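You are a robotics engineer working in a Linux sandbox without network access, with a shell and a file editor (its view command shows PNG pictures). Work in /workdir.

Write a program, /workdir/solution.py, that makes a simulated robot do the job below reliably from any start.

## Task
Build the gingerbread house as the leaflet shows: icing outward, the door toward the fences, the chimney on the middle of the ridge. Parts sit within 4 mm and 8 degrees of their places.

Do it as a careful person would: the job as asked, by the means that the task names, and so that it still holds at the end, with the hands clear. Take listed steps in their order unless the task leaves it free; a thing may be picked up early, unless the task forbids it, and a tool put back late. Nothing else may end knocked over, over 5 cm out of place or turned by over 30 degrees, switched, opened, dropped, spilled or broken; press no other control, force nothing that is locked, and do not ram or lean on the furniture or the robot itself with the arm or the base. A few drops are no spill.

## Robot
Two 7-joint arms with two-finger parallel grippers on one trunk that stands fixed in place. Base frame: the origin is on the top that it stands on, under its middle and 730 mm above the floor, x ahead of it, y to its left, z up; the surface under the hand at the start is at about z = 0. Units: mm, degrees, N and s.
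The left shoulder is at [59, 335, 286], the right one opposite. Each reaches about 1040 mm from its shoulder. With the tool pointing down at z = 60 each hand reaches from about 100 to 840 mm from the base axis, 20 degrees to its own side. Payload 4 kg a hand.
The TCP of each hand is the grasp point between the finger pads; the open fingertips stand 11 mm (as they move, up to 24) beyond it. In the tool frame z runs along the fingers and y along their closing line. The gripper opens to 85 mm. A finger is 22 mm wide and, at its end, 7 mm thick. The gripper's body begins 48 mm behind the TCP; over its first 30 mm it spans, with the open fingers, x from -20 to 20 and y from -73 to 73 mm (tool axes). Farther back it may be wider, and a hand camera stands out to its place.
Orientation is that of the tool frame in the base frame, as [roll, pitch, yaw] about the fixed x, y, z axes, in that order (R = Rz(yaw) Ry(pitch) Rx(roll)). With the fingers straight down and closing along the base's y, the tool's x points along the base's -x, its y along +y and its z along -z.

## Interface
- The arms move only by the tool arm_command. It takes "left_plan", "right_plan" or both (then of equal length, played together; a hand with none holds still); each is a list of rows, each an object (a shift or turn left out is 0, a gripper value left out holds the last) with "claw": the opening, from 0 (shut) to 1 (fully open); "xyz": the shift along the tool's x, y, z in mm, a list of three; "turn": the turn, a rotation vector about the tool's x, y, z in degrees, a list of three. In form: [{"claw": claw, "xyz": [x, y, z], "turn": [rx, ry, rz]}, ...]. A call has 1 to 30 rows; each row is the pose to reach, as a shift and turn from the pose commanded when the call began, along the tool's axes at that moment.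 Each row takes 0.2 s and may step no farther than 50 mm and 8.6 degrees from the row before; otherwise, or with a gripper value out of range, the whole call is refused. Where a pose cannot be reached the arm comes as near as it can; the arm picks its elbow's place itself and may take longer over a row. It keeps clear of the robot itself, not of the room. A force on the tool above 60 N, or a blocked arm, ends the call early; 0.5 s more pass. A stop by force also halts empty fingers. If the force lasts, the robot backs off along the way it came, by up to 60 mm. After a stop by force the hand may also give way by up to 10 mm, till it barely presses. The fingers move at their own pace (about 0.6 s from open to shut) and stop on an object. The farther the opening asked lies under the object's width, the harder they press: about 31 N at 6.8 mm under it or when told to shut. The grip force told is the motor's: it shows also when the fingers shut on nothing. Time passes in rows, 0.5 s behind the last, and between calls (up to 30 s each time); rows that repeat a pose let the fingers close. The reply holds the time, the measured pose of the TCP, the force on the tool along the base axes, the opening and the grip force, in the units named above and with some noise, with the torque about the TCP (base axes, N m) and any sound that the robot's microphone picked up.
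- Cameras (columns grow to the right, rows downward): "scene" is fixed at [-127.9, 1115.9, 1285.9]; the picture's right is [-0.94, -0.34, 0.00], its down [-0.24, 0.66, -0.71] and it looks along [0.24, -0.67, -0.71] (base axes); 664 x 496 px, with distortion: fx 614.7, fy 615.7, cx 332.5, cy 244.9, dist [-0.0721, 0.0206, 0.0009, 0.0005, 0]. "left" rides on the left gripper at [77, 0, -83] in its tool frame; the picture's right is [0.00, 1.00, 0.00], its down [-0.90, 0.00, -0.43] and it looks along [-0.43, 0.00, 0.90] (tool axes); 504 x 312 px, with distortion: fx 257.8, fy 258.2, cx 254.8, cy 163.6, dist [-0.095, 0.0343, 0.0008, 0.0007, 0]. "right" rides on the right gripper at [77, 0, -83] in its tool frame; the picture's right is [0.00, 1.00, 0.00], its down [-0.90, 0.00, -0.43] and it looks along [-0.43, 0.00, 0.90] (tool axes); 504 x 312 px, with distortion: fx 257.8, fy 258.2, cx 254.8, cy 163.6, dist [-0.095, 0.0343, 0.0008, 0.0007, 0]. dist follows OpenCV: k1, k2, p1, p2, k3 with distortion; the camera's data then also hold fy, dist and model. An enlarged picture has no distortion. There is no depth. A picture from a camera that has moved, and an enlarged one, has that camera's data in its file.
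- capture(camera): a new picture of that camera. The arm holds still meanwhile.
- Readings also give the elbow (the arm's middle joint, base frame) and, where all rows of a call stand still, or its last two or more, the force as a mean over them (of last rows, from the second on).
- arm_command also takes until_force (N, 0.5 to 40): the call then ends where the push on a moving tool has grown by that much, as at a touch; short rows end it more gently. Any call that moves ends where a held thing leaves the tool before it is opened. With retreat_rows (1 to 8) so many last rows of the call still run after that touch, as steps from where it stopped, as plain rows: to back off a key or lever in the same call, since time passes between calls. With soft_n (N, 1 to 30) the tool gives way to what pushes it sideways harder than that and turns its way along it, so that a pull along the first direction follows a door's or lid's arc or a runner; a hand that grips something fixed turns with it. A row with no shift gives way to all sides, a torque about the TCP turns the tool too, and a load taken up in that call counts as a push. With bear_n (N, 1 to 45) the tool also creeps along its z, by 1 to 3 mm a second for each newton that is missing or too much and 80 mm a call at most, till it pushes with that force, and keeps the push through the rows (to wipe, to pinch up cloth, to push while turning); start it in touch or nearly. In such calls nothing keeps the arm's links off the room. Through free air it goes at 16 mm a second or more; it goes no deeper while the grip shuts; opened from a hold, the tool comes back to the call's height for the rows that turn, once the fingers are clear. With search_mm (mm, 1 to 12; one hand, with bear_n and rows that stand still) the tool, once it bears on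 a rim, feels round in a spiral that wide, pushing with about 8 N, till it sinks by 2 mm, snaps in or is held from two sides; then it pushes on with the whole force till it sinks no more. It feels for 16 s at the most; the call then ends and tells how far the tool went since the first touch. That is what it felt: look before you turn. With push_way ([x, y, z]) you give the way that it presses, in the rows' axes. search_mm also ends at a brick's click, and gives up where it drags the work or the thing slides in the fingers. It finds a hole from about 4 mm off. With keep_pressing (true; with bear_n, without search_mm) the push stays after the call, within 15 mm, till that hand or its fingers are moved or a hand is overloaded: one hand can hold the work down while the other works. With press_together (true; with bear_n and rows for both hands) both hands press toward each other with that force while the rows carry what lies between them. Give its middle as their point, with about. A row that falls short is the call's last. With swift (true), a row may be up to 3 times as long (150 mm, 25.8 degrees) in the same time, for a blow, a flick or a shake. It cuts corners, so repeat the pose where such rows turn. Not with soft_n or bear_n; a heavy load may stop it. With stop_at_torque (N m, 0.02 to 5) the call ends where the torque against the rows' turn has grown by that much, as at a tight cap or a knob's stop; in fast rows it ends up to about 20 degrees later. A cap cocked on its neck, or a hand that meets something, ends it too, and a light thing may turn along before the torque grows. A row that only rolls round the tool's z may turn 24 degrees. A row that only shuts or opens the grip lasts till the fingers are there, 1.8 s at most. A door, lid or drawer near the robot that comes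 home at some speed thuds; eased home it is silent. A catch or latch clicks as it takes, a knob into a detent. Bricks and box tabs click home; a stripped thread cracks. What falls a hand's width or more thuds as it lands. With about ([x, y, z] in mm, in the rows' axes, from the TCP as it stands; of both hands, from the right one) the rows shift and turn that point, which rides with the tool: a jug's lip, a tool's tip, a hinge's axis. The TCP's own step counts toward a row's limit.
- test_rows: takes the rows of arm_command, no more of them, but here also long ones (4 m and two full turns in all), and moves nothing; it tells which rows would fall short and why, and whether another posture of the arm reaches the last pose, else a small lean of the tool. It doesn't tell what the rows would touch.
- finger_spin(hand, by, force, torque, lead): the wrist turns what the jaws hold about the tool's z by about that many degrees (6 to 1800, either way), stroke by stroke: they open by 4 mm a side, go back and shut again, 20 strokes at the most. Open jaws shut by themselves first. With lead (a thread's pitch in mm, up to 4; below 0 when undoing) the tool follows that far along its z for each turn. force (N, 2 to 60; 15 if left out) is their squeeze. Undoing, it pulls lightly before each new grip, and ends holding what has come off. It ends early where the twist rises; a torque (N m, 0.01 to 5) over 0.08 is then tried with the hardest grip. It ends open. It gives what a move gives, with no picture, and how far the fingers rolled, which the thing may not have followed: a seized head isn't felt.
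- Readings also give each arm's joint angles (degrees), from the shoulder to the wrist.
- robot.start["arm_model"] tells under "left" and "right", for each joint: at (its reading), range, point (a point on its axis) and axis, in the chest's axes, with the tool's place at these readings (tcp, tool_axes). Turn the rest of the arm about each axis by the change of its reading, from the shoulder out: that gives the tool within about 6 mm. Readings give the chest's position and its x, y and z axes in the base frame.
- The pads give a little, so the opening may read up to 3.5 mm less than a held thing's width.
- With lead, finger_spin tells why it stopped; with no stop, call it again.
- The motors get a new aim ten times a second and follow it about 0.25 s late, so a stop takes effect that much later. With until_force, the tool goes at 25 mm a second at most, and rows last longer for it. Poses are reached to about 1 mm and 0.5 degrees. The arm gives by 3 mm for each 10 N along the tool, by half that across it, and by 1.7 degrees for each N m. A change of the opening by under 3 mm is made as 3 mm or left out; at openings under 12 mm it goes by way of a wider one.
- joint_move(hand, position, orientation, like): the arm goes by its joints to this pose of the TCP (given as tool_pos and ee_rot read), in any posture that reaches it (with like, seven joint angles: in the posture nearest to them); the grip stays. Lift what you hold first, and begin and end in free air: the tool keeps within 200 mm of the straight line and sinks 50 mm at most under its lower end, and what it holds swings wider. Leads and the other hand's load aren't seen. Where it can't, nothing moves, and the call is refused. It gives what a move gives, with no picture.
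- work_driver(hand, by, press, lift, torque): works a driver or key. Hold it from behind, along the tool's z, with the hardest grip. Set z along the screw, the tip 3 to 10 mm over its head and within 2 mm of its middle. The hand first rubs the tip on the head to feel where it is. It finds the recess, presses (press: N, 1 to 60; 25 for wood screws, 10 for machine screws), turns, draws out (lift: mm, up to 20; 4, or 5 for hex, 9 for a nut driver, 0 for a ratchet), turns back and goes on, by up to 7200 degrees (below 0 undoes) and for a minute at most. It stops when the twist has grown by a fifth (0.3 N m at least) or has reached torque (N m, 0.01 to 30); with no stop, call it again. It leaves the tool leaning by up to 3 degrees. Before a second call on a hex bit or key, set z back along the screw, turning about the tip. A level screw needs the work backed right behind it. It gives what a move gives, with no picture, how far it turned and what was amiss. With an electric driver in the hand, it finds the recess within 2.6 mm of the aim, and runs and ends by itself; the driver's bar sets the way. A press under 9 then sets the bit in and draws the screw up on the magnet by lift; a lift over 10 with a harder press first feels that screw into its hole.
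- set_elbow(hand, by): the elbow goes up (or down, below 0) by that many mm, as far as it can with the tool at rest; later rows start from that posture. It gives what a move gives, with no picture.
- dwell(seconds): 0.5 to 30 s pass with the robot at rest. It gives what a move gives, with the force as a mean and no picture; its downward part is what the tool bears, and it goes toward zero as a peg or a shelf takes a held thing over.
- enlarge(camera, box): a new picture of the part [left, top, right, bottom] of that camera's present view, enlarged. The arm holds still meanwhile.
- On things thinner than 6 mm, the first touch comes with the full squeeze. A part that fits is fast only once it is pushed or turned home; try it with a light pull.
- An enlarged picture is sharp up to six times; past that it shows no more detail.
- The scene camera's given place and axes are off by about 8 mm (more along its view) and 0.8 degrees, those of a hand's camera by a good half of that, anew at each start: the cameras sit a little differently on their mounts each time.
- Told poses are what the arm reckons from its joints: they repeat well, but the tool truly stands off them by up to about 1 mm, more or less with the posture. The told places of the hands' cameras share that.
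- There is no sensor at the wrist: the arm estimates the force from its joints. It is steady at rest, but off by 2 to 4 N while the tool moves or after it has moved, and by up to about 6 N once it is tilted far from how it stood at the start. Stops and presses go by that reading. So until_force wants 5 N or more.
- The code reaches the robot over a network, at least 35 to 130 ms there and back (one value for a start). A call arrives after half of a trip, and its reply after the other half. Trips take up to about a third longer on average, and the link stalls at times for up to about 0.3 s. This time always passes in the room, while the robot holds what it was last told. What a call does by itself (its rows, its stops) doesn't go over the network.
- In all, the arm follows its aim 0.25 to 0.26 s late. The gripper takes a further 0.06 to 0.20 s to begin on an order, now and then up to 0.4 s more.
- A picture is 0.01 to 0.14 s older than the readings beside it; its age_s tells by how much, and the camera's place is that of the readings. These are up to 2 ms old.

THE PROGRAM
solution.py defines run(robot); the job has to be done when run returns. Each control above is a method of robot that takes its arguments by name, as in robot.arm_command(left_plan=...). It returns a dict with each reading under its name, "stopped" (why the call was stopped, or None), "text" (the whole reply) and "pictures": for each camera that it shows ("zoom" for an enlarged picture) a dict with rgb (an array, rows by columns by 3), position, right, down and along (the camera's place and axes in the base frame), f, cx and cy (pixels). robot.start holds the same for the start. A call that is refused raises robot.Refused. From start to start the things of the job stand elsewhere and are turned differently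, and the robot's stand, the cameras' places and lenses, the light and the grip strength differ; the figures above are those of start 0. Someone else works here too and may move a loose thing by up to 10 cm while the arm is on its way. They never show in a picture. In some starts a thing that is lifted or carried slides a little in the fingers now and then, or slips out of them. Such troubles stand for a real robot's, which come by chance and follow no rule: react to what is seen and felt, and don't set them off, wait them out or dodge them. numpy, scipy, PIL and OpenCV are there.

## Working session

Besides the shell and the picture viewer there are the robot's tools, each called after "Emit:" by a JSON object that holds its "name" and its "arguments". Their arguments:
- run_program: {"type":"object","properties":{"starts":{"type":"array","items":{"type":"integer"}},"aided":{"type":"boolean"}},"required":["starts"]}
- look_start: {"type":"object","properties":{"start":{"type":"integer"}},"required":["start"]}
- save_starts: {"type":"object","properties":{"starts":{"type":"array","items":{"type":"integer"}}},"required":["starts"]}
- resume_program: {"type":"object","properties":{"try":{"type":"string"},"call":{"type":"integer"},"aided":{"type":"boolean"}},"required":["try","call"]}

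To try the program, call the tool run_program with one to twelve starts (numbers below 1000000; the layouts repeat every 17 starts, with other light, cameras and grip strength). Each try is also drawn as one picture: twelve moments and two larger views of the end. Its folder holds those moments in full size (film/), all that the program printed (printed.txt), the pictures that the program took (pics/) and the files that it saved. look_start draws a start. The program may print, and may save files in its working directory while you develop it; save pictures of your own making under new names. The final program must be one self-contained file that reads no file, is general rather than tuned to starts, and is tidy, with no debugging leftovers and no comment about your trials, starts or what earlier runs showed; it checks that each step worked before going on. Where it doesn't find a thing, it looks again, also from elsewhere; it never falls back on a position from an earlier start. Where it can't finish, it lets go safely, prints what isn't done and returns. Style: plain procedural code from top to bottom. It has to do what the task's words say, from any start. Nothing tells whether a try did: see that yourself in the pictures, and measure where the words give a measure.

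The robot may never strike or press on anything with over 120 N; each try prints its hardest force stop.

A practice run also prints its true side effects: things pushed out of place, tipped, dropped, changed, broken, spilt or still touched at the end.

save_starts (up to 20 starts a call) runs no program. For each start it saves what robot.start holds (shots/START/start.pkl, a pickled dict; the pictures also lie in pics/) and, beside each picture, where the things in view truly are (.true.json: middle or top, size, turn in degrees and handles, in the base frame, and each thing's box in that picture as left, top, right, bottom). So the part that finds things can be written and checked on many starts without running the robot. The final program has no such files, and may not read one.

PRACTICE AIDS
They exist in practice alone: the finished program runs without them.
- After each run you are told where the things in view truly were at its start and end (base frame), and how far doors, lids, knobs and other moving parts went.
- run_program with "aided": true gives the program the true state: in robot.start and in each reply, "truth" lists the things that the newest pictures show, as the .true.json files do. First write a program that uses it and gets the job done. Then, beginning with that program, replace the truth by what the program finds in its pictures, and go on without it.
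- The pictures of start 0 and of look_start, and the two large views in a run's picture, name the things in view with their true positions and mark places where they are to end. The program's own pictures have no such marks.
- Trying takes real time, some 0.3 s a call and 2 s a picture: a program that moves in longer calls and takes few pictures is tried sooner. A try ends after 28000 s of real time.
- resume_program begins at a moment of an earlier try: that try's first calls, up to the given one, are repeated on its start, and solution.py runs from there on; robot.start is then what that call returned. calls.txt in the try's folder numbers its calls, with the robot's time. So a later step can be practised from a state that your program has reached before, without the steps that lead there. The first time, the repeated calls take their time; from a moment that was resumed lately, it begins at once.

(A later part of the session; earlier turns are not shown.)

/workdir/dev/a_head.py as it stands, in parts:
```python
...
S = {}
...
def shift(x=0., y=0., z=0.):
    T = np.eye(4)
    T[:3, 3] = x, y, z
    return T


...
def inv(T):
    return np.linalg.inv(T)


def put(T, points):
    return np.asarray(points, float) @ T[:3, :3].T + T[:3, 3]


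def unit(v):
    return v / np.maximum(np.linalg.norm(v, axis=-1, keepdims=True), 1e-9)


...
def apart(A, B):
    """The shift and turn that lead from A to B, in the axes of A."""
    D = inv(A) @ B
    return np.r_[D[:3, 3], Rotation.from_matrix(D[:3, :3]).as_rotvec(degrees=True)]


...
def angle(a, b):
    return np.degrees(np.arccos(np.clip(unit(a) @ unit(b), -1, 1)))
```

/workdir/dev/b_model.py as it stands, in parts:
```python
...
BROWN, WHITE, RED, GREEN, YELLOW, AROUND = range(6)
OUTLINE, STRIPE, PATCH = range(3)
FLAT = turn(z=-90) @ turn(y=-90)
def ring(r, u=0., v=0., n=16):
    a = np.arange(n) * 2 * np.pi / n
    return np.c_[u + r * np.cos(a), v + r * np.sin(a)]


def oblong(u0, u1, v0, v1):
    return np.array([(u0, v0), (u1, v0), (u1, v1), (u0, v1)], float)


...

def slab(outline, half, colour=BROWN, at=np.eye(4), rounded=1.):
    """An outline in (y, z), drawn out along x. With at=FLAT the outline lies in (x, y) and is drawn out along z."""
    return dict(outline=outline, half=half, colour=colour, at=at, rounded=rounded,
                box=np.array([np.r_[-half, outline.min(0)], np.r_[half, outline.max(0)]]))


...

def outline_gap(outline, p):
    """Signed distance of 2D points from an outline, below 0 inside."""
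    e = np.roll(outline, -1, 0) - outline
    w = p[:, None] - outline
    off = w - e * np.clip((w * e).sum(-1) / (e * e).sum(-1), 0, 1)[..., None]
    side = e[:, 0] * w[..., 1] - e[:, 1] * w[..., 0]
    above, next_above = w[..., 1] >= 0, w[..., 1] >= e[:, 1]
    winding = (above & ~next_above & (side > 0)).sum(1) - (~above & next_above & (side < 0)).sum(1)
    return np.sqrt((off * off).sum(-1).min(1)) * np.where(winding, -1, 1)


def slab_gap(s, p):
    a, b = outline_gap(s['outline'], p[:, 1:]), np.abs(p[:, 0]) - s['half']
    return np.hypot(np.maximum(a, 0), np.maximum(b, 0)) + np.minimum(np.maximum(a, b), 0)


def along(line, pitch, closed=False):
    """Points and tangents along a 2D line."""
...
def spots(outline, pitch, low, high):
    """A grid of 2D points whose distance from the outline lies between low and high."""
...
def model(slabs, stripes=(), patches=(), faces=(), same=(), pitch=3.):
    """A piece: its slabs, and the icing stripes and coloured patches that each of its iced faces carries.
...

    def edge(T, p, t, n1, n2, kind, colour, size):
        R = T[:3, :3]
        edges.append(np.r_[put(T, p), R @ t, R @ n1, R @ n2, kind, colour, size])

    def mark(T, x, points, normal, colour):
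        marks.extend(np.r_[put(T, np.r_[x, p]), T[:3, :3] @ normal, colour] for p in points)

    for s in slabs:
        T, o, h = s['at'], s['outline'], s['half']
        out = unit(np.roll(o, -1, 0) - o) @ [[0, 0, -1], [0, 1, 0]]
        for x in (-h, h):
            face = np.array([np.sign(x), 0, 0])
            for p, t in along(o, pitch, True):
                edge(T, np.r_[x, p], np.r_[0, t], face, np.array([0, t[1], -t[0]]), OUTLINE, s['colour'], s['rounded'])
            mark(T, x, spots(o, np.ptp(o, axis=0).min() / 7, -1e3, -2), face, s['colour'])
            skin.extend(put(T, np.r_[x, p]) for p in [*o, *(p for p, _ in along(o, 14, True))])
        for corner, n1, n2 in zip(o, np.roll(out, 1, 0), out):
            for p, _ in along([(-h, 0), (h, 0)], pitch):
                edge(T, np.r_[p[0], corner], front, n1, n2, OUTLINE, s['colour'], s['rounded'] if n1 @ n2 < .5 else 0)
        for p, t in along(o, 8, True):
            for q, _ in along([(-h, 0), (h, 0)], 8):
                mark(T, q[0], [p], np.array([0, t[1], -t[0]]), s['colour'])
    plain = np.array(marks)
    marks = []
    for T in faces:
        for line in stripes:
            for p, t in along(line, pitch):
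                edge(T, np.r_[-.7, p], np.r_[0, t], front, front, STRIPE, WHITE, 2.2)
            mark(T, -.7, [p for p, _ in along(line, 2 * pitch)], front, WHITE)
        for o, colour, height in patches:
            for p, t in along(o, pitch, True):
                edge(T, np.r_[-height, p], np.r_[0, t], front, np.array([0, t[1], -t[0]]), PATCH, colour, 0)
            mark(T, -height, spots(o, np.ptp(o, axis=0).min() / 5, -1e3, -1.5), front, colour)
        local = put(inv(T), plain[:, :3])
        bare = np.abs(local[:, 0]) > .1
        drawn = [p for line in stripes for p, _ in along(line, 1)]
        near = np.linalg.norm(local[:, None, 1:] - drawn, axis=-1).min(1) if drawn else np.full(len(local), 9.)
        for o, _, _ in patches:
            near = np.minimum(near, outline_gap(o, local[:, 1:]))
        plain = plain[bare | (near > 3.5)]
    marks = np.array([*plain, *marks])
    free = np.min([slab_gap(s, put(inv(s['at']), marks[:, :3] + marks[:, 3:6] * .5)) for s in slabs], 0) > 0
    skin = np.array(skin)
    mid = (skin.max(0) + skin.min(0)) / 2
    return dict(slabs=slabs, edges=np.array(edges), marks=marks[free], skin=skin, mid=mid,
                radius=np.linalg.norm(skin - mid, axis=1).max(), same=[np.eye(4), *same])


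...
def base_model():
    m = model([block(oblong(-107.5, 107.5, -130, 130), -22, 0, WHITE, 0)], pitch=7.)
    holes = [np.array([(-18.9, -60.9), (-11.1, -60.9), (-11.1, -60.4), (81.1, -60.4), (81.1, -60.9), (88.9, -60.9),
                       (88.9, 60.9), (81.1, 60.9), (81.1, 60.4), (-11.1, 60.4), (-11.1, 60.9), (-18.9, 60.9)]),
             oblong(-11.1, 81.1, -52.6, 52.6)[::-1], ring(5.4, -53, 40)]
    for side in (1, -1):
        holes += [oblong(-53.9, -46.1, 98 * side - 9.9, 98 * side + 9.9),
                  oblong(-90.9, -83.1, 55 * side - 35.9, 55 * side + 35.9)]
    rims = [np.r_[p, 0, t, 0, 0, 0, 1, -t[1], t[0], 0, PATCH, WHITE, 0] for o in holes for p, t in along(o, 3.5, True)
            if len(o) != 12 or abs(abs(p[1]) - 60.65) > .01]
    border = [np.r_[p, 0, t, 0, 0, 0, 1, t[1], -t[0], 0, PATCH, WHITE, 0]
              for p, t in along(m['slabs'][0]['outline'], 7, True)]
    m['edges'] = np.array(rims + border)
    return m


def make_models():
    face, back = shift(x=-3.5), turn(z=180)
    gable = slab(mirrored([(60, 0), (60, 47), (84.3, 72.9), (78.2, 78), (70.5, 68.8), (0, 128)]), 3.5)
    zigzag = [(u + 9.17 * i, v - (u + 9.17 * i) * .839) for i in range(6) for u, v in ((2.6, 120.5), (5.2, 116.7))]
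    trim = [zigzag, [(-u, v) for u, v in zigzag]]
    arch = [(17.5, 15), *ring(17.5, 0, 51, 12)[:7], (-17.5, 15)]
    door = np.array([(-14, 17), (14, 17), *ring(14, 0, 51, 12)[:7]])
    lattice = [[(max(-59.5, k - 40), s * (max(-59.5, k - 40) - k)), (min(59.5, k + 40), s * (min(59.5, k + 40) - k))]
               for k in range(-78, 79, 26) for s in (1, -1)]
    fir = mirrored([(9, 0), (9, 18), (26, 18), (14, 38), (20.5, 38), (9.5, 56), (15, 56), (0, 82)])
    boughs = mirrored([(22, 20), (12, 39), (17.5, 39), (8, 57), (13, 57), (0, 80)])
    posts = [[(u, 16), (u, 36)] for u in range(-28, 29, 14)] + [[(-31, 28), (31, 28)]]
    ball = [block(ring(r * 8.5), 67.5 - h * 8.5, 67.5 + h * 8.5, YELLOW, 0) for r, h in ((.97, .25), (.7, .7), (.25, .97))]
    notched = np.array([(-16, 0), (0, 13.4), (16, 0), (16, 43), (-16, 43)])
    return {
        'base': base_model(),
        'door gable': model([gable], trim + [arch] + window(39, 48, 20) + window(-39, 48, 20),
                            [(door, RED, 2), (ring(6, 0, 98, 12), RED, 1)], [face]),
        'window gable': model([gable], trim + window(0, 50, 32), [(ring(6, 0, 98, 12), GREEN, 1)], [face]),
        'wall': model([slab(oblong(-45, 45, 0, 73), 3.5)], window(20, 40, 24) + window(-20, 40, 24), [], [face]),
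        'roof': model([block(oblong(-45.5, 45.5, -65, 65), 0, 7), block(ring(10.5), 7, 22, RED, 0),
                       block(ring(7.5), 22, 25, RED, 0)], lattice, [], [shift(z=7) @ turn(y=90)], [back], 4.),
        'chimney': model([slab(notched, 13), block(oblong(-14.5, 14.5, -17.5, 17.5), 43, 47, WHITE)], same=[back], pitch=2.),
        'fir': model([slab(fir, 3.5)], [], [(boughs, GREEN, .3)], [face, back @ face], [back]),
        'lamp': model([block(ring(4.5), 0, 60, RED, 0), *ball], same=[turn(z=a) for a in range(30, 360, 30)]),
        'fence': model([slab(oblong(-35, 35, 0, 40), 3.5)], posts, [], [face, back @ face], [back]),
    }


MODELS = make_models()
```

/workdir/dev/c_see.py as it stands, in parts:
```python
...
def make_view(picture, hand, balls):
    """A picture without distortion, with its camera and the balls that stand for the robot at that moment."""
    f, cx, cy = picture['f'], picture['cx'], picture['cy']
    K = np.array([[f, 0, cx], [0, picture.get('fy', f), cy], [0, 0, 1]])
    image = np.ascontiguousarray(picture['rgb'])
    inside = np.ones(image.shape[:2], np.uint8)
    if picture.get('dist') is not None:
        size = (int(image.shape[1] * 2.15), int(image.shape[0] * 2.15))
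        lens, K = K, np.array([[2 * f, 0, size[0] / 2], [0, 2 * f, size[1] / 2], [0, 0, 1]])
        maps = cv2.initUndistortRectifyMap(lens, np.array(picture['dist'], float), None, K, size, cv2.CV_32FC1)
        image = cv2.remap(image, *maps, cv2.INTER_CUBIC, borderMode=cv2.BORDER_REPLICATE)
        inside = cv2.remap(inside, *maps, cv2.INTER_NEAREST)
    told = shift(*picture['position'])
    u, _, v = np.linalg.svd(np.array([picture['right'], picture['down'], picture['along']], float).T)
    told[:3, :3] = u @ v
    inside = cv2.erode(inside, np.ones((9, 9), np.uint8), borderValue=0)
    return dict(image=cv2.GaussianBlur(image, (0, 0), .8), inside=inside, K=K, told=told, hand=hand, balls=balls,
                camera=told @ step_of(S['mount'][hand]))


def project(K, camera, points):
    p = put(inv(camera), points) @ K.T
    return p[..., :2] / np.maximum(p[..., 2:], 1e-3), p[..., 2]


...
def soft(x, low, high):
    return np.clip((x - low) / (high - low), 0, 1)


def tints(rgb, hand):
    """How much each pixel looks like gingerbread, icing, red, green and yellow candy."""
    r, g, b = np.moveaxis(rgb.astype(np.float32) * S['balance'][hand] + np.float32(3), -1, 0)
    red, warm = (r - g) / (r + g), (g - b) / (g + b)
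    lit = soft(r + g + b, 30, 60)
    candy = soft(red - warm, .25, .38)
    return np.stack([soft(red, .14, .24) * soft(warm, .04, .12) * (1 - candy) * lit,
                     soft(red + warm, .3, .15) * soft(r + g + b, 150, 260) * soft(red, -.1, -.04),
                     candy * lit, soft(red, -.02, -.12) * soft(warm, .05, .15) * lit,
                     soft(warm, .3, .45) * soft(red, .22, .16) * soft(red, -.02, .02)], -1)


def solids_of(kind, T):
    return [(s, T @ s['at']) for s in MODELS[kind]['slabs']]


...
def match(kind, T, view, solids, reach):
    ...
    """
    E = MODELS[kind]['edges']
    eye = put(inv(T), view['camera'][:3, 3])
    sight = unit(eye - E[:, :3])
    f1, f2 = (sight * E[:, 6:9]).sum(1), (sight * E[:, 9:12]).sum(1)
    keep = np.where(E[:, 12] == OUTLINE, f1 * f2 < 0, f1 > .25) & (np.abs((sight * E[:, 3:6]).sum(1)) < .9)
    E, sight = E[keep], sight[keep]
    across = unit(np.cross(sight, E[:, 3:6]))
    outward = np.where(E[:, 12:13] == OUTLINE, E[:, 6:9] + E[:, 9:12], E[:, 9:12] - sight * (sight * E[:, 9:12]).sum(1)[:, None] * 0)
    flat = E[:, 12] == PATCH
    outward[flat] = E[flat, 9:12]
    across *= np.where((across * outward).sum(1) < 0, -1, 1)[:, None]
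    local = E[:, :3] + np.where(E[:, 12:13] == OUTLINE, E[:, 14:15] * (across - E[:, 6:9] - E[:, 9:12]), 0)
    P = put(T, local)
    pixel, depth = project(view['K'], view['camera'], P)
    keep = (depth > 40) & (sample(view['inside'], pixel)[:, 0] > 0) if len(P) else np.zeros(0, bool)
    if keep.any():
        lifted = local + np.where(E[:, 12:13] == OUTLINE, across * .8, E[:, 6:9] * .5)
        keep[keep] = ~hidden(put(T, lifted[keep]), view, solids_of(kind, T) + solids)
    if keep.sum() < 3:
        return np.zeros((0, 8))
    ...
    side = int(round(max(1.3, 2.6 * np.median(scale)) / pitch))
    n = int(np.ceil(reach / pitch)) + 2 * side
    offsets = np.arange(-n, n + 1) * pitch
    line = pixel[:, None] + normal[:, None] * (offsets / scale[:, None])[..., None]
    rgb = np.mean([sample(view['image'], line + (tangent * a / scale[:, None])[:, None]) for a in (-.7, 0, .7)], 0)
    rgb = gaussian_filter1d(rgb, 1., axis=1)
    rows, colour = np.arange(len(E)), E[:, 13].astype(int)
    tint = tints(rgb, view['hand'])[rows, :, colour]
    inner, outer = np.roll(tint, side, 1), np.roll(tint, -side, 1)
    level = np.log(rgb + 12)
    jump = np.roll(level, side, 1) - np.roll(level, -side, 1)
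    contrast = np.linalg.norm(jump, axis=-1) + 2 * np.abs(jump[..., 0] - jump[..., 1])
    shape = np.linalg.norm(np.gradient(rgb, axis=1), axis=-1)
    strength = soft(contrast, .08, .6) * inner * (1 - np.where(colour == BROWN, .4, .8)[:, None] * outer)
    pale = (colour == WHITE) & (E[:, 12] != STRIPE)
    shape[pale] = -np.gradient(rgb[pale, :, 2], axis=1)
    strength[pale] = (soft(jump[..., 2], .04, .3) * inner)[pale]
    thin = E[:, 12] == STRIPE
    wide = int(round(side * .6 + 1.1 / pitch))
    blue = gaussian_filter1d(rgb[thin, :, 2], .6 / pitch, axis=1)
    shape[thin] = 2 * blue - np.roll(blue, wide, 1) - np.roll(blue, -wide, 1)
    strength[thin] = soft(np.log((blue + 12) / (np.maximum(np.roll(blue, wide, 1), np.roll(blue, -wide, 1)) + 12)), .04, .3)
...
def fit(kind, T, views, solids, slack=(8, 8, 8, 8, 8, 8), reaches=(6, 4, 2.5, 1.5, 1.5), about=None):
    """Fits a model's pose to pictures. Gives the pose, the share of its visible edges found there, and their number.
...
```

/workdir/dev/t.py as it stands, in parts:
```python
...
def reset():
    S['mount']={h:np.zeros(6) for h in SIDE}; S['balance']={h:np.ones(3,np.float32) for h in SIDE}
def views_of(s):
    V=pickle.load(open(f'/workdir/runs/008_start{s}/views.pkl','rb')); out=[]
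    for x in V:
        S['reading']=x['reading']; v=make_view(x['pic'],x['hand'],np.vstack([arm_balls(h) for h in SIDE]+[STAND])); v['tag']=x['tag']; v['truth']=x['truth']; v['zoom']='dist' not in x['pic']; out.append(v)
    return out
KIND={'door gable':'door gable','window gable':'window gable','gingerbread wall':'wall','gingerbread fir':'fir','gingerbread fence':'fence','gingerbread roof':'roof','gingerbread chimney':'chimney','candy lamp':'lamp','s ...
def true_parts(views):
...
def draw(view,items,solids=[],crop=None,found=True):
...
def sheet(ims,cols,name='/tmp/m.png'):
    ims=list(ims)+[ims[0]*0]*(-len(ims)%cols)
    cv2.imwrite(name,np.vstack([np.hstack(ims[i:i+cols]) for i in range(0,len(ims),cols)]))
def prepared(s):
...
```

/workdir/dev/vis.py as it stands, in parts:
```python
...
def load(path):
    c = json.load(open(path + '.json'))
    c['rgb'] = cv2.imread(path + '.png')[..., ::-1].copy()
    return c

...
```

```bash
cd /workdir; python3 - <<'E'
s=open('dev/c_see.py').read()
a=s.index("    candy = soft(red - warm"); b=s.index("def solids_of")
s=s[:a]+'''    candy, sour = soft(red - warm, .14, .28), soft(red - warm, -.16, -.3)
    return np.stack([soft(1.5 * red - .5 * warm, .09, .27) * (1 - candy) * (1 - sour) * lit,
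                     soft(red + warm, .24, .1) * soft(r + g + b, 150, 260),
                     candy * lit, soft(red, .04, -.05) * soft(warm, .12, .22) * lit,
                     sour * soft(red, .02, .06) * soft(red, .22, .17)], -1)


'''+s[b:]
s=s.replace("""    outward = np.where(E[:, 12:13] == OUTLINE, E[:, 6:9] + E[:, 9:12], E[:, 9:12] - sight * (sight * E[:, 9:12]).sum(1)[:, None] * 0)
    flat = E[:, 12] == PATCH
    outward[flat] = E[flat, 9:12]
""","""    outward = E[:, 9:12] + E[:, 6:9] * (E[:, 12:13] == OUTLINE)
""")
s=s.replace("inner, outer = np.roll(tint, side, 1), np.roll(tint, -side, 1)","inner, outer = soft(np.roll(tint, side, 1), .1, .6), np.roll(tint, -side, 1)")
s=s.replace("strength = soft(contrast, .08, .6) * inner * (1 - np.where(colour == BROWN, .4, .8)[:, None] * outer)","strength = soft(contrast, .08, .6) * inner * (1 - np.where(colour == BROWN, .5, .8)[:, None] * outer)")
open('dev/c_see.py','w').write(s)
E
cat > /tmp/t3.py <<'E'
exec(open('/workdir/dev/t.py').read())
ims=[]
for s in (0,1):
    V,P,B=prepared(s)
    for i,v in enumerate(V):
        if v['zoom']:
            k={'chim':'chimney','roof':'roof','lamp':'lamp','wg':'window gable'}[v['tag']]
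            c=[(project(v['K'],v['camera'],put(T,MODELS[k]['mid']))[0],T) for kk,T,t in P if kk==k]; T=min(c,key=lambda c:np.abs(c[0]-[252,156]).sum())[1]
            if k=='chimney' and s==0: continue
            sol=[x for kk,TT,t in P if TT is not T for x in solids_of(kk,TT)]
            T2,sh,n=fit(k,T,[v],sol,slack=(3,3,.3,.3,.3,3)); T3,sh3,n3=fit(k,T,[V[i-1]],sol,slack=(3,3,.3,.3,.3,3))
            print(s,i,k,apart(T,T2),'%.2f'%sh,n,'| full',apart(T2,T3),'%.2f'%sh3)
            if (s,i) in((1,9),(1,13),(1,15),(1,25),(1,27),(0,27)): ims.append(draw(v,[(k,T2)],sol,480))
sheet(ims,3)
E
python3 /tmp/t3.py
```

```text
0 13 roof [ 0.61 -0.23 -0.16  0.02 -0.01  0.01] 0.94 390 | full [-0.46 -0.32  0.08  0.01  0.02 -0.02] 0.93
0 15 roof [-0.05 -0.08 -0.04 -0.   -0.07  0.01] 0.94 205 | full [ 0.16 -0.42 -0.18 -0.16  0.13 -0.12] 0.93
0 25 lamp [-0.55 -1.2   0.03  0.    0.05  0.01] 0.51 84 | full [-0.61  0.67 -0.02 -0.   -0.04 -0.  ] 0.48
0 27 window gable [-0.48  0.49 -0.05 -0.03 -0.02  0.24] 0.86 258 | full [-0.65 -0.35 -0.01 -0.03 -0.02  0.23] 0.84
1 9 chimney [-0.77  0.65 -0.11  0.03  0.02 -0.01] 0.96 123 | full [ 0.45 -0.02  0.06 -0.01 -0.03  0.09] 0.93
1 11 chimney [-0.89  0.12  0.   -0.06  0.01  0.17] 0.34 143 | full [ 0.68  0.34 -0.    0.03 -0.   -0.66] 0.31
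1 13 roof [-0.49  0.09  0.07 -0.    0.05  0.41] 0.93 390 | full [ 0.46  0.35 -0.04  0.   -0.04 -0.04] 0.93
1 15 roof [-0.64  0.8   0.1   0.14  0.03  0.43] 0.96 210 | full [ 0.4  -0.49 -0.13 -0.2  -0.01 -0.03] 0.91
1 25 lamp [-0.15 -1.25  0.04  0.01 -0.02 -0.  ] 0.50 84 | full [-0.1   0.07 -0.01  0.    0.04  0.  ] 0.48
1 27 window gable [-0.91 -0.61 -0.14 -0.09 -0.12  0.87] 0.86 257 | full [-0.68 -0.15  0.03  0.07  0.01  0.02] 0.83
```

View /tmp/m.png

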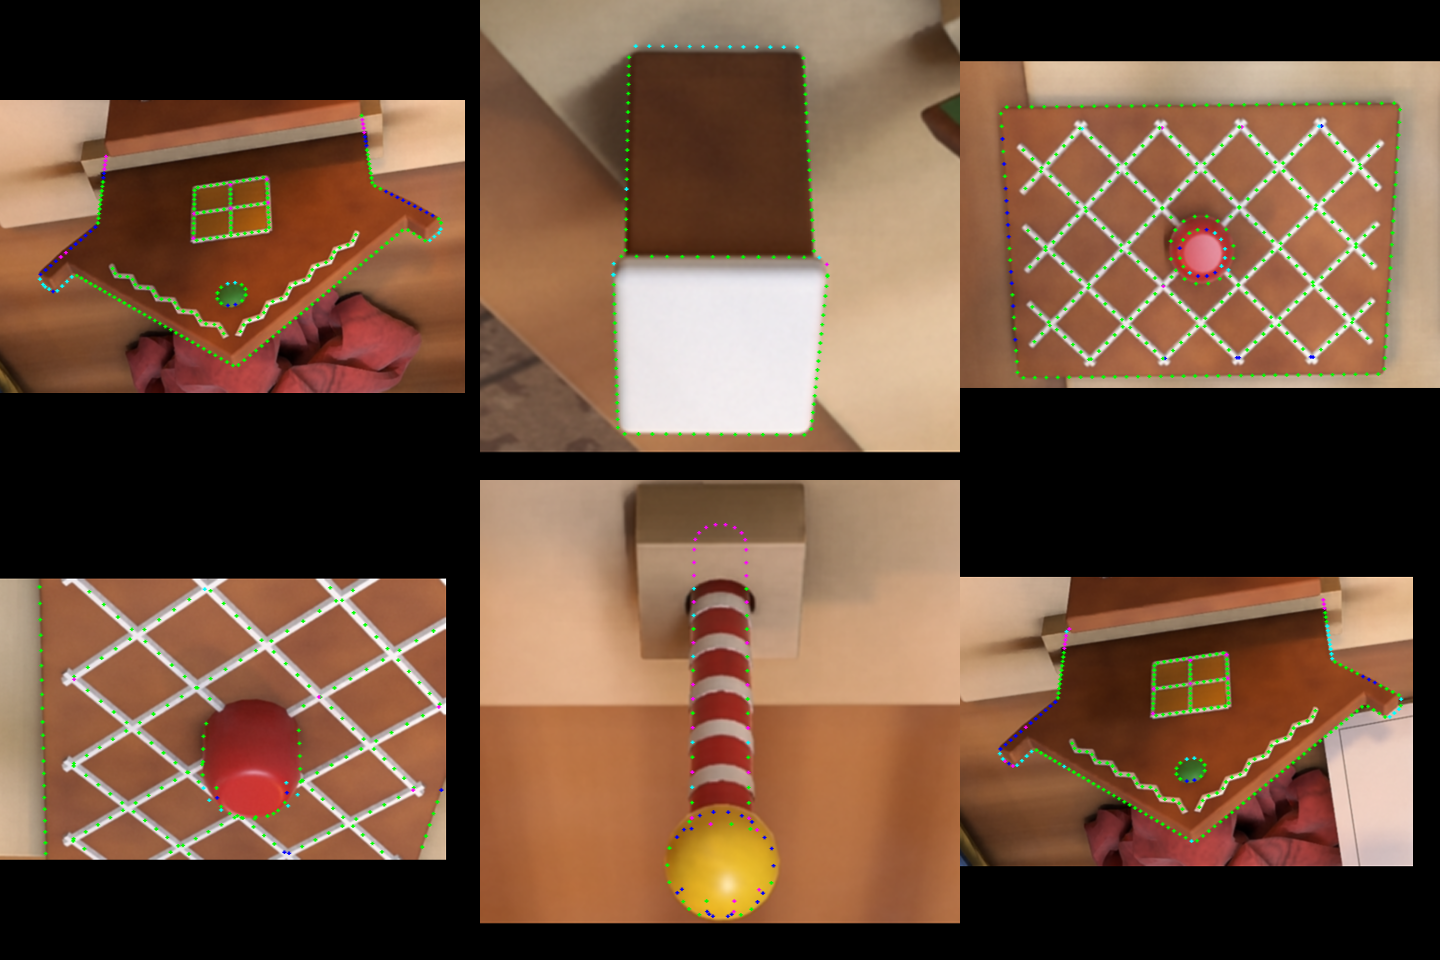

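```bash
cd /workdir; cat > /tmp/t4.py <<'E'
exec(open('/workdir/dev/t.py').read())
reset()
for s in (0,1):
    R=pickle.load(open(f'runs/008_start{s}/views.pkl','rb')); V=views_of(s)
    for i,v in enumerate(V):
        if v['zoom'] and v['tag'] in('roof','wg','lamp'):
            f=V[i-1]; H=v['K']@v['camera'][:3,:3].T@f['camera'][:3,:3]@np.linalg.inv(f['K'])
            z=v['K'][0,0]/258
            a=cv2.warpPerspective(f['image'][...,1],H,v['image'].shape[1::-1],flags=cv2.INTER_CUBIC).astype(np.float32); b=cv2.GaussianBlur(v['image'][...,1],(0,0),z*.6).astype(np.float32)
            W=np.eye(2,3,dtype=np.float32); _,W=cv2.findTransformECC(a,b,W,cv2.MOTION_AFFINE,(3,60,1e-6),None,1)
            c=np.array([252,156,1]); d=W@c-c[:2]
            print(s,i,'zoom %.1f'%z,'shift in zoom px',d,'in full px',d/z,'scale %.4f %.4f'%(W[0,0],W[1,1]),v['image'].shape,np.round([R[i]['pic'][k] for k in('cx','cy')],1),'rot %.2f'%angle(v['camera'][:3,2],f['camera'][:3,2]))
E
python3 /tmp/t4.py
```

```text
0 13 zoom 3.3 shift in zoom px [1.17 1.1 ] in full px [0.36 0.34] scale 0.9991 1.0007 (313, 504, 3) [251.4 340.6] rot 0.01
0 15 zoom 5.9 shift in zoom px [2.15 1.76] in full px [0.36 0.3 ] scale 1.0004 1.0037 (313, 504, 3) [256.9 481.6] rot 0.00
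0 25 zoom 4.5 shift in zoom px [1.71 1.65] in full px [0.38 0.37] scale 0.9963 1.0011 (313, 504, 3) [251.1 412.3] rot 0.00
0 27 zoom 3.2 shift in zoom px [0.9  1.02] in full px [0.28 0.32] scale 1.0003 1.0023 (313, 504, 3) [251.5 317.7] rot 0.01
1 13 zoom 3.3 shift in zoom px [1.01 1.28] in full px [0.31 0.39] scale 0.9994 1.0020 (313, 504, 3) [246.4 333.7] rot 0.00
1 15 zoom 5.9 shift in zoom px [2.11 2.2 ] in full px [0.36 0.37] scale 1.0009 1.0030 (313, 504, 3) [250.9 487.4] rot 0.00
1 25 zoom 4.5 shift in zoom px [1.58 1.42] in full px [0.35 0.31] scale 0.9961 1.0056 (313, 504, 3) [253.5 405.5] rot 0.01
1 27 zoom 3.2 shift in zoom px [1.01 0.96] in full px [0.32 0.3 ] scale 1.0008 1.0027 (313, 504, 3) [253.  317.5] rot 0.01
```

```bash
cd /workdir; python3 - <<'E'
s=open('dev/c_see.py').read()
s=s.replace("f, cx, cy = picture['f'], picture['cx'], picture['cy']","f, cx, cy = picture['f'], picture['cx'] - .5, picture['cy'] - .5")
s=s.replace("local = E[:, :3] + np.where(E[:, 12:13] == OUTLINE, E[:, 14:15] * (across - E[:, 6:9] - E[:, 9:12]), 0)","local = E[:, :3] + E[:, 14:15] * across")
open('dev/c_see.py','w').write(s)
s=open('dev/b_model.py').read()
a=s.index("def slab(outline"); b=s.index("def outline_gap")
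s=s[:a]+'''def side_normals(outline):
    return unit(np.roll(outline, -1, 0) - outline) @ [[0, -1], [1, 0]]


def slab(outline, half, colour=BROWN, at=np.eye(4), rounded=1.):
    """An outline in (y, z), drawn out along x, with rounded edges. It is kept as a core that swells by `rounded`."""
    after = side_normals(outline)
    before = np.roll(after, 1, 0)
    core = outline - rounded * (before + after) / (1 + (before * after).sum(1, keepdims=True))
    return dict(core=core, half=half - rounded, rounded=rounded, colour=colour, at=at,
                box=np.array([np.r_[-half, outline.min(0)], np.r_[half, outline.max(0)]]))


def block(outline, z0, z1, colour=BROWN, rounded=1.):
    """An outline in (x, y), drawn out along z."""
    return slab(outline, (z1 - z0) / 2, colour, shift(z=(z0 + z1) / 2) @ FLAT, rounded)


'''+s[b:]
s=s.replace("""outline_gap(s['outline'], p[:, 1:]), np.abs(p[:, 0]) - s['half']
    return np.hypot(np.maximum(a, 0), np.maximum(b, 0)) + np.minimum(np.maximum(a, b), 0)""","""outline_gap(s['core'], p[:, 1:]), np.abs(p[:, 0]) - s['half']
    return np.hypot(np.maximum(a, 0), np.maximum(b, 0)) + np.minimum(np.maximum(a, b), 0) - s['rounded']""")
a=s.index("    for s in slabs:\n        T, o, h"); b=s.index("    plain = np.array(marks)")
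s=s[:a]+'''    for s in slabs:
        T, o, h, r = s['at'], s['core'], s['half'], s['rounded']
        out = np.c_[np.zeros(len(o)), side_normals(o)]
        for face in (front, -front):
            x = face[0] * h
            for p, t in along(o, pitch, True):
                edge(T, np.r_[x, p], np.r_[0, t], face, np.array([0, t[1], -t[0]]), OUTLINE, s['colour'], r)
            mark(T, face[0] * (h + r), spots(o, np.ptp(o, axis=0).min() / 7 + 1.5, -1e3, r / 2 - 1.5), face, s['colour'])
            skin.extend(np.r_[put(T, np.r_[x, p]), r] for p in [*o, *(p for p, _ in along(o, 14, True) if r < 2)])
        for corner, n1, n2 in zip(o, np.roll(out, 1, 0), out):
            for p, _ in along([(-h, 0), (h, 0)], pitch):
                edge(T, np.r_[p[0], corner], front, n1, n2, OUTLINE, s['colour'], r)
        for p, t in along(o, 8, True):
            for q, _ in along([(-h, 0), (h, 0)], 8):
                mark(T, q[0], [p + r * np.array([t[1], -t[0]])], np.array([0, t[1], -t[0]]), s['colour'])
'''+s[b:]
s=s.replace("front, front, STRIPE, WHITE, 2.2)","front, front, STRIPE, WHITE, 0)")
s=s.replace("""    mid = (skin.max(0) + skin.min(0)) / 2
""","""    mid = ((skin[:, :3] + skin[:, 3:]).max(0) + (skin[:, :3] - skin[:, 3:]).min(0)) / 2
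""").replace("radius=np.linalg.norm(skin - mid, axis=1).max()","radius=(np.linalg.norm(skin[:, :3] - mid, axis=1) + skin[:, 3]).max()")
s=s.replace("along(m['slabs'][0]['outline'], 7, True)","along(m['slabs'][0]['core'], 7, True)")
s=s.replace("""    ball = [block(ring(r * 8.5), 67.5 - h * 8.5, 67.5 + h * 8.5, YELLOW, 0) for r, h in ((.97, .25), (.7, .7), (.25, .97))]
""","")
s=s.replace("""block(ring(10.5), 7, 22, RED, 0),
                       block(ring(7.5), 22, 25, RED, 0)], lattice""","""block(ring(10.7), 1, 25, RED, 4.5)],
                      lattice""")
s=s.replace("model([block(ring(4.5), 0, 60, RED, 0), *ball], same=","model([block(ring(4.9), 0, 62, RED, 1), block(ring(8.7), 58.9, 76.1, YELLOW, 8.4)],\n                      same=")
s=s.replace("(60, 47), (84.3, 72.9), (78.2, 78), (70.5, 68.8)","(60, 46.3), (84.4, 72), (77.6, 77.4), (70.5, 68.8)")
open('dev/b_model.py','w').write(s)
E
python3 /tmp/t4.py | cut -c1-75 | head -3
cat >> dev/t.py <<'E'
def rack(k,T):
    w={'door gable':60,'window gable':60,'wall':45,'fence':35,'fir':9,'lamp':5}[k]
    s=block(oblong(-10,10,-w-7,w+7),0,14,WHITE,0); return (s,T@s['at'])
def all_solids(P,skip=None):
    return [x for kk,TT,t in P if TT is not skip for x in solids_of(kk,TT)]+[rack(kk,TT) for kk,TT,t in P if kk not in('base','roof','chimney')]
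E
cat > /tmp/t5.py <<'E'
exec(open('/workdir/dev/t.py').read())
import glob,json
V,P,B=prepared(0); ims=[]
S['reading']=pickle.load(open('shots/0/start.pkl','rb'))
for f in sorted(glob.glob('runs/004_start0/pics/*zoom.png')):
    n=int(f.split('/')[-1][:3])
    if n<16: continue
    c=json.load(open(f[:-4]+'.json')); c['rgb']=cv2.imread(f)[...,::-1]
    v=make_view(c,'left' if n<45 else 'right',np.zeros((0,4)))
    best=[]
    for k,T,t in P:
        if k in('base','chimney','roof'): continue
        px,d=project(v['K'],v['camera'],put(T,MODELS[k]['mid']))
        if 0<px[0]<504 and 0<px[1]<312 and MODELS[k]['radius']*v['K'][0,0]/d>60 and abs(unit(v['camera'][:3,3]-T[:3,3])[0])>.3: best.append((np.abs(px-[252,156]).sum(),k,T))
    for _,k,T in sorted(best,key=lambda b:b[0])[:1]:
        sol=all_solids(P,T); T2,sh,m=fit(k,T,[v],sol,slack=(3,3,.3,.3,.3,3))
        print(n,k,apart(T,T2),'%.2f'%sh,m); ims.append(draw(v,[(k,T2)],sol,380))
sheet(ims[:12],4)
E
python3 /tmp/t5.py
```

```text
0 13 zoom 3.3 shift in zoom px [ 0.01 -0.07] in full px [ 0.   -0.02] scale
0 15 zoom 5.9 shift in zoom px [-0.33 -0.74] in full px [-0.06 -0.13] scale
0 25 zoom 4.5 shift in zoom px [-0.06 -0.13] in full px [-0.01 -0.03] scale
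32 door gable [-0.21  0.68  0.01  0.01  0.22  0.03] 0.89 137
36 fence [ 0.39  0.54 -0.03  0.01 -0.02  0.09] 0.91 99
37 fir [-0.25  0.23  0.05 -0.02  0.17  0.34] 0.82 134
38 wall [ 0.64  0.47 -0.06 -0.   -0.08  0.16] 0.99 169
39 door gable [ 1.4   0.42 -0.01 -0.11 -0.08  1.18] 0.83 224
40 door gable [ 1.43  0.44 -0.02  0.01 -0.07 -1.16] 0.83 220
41 door gable [ 0.48  0.42 -0.01 -0.04  0.05 -0.06] 0.85 273
51 fence [-0.68  0.13 -0.04  0.   -0.02 -0.34] 0.91 99
52 fir [-1.91  0.41  0.03  0.04  0.17 -0.49] 0.83 133
53 wall [-0.71 -0.01 -0.04  0.02 -0.04 -0.27] 0.99 169
54 window gable [-0.86 -0.11 -0.04  0.06  0.05 -0.37] 0.97 210
55 fir [-1.75  0.44  0.02  0.04  0.14 -0.56] 0.83 133
```

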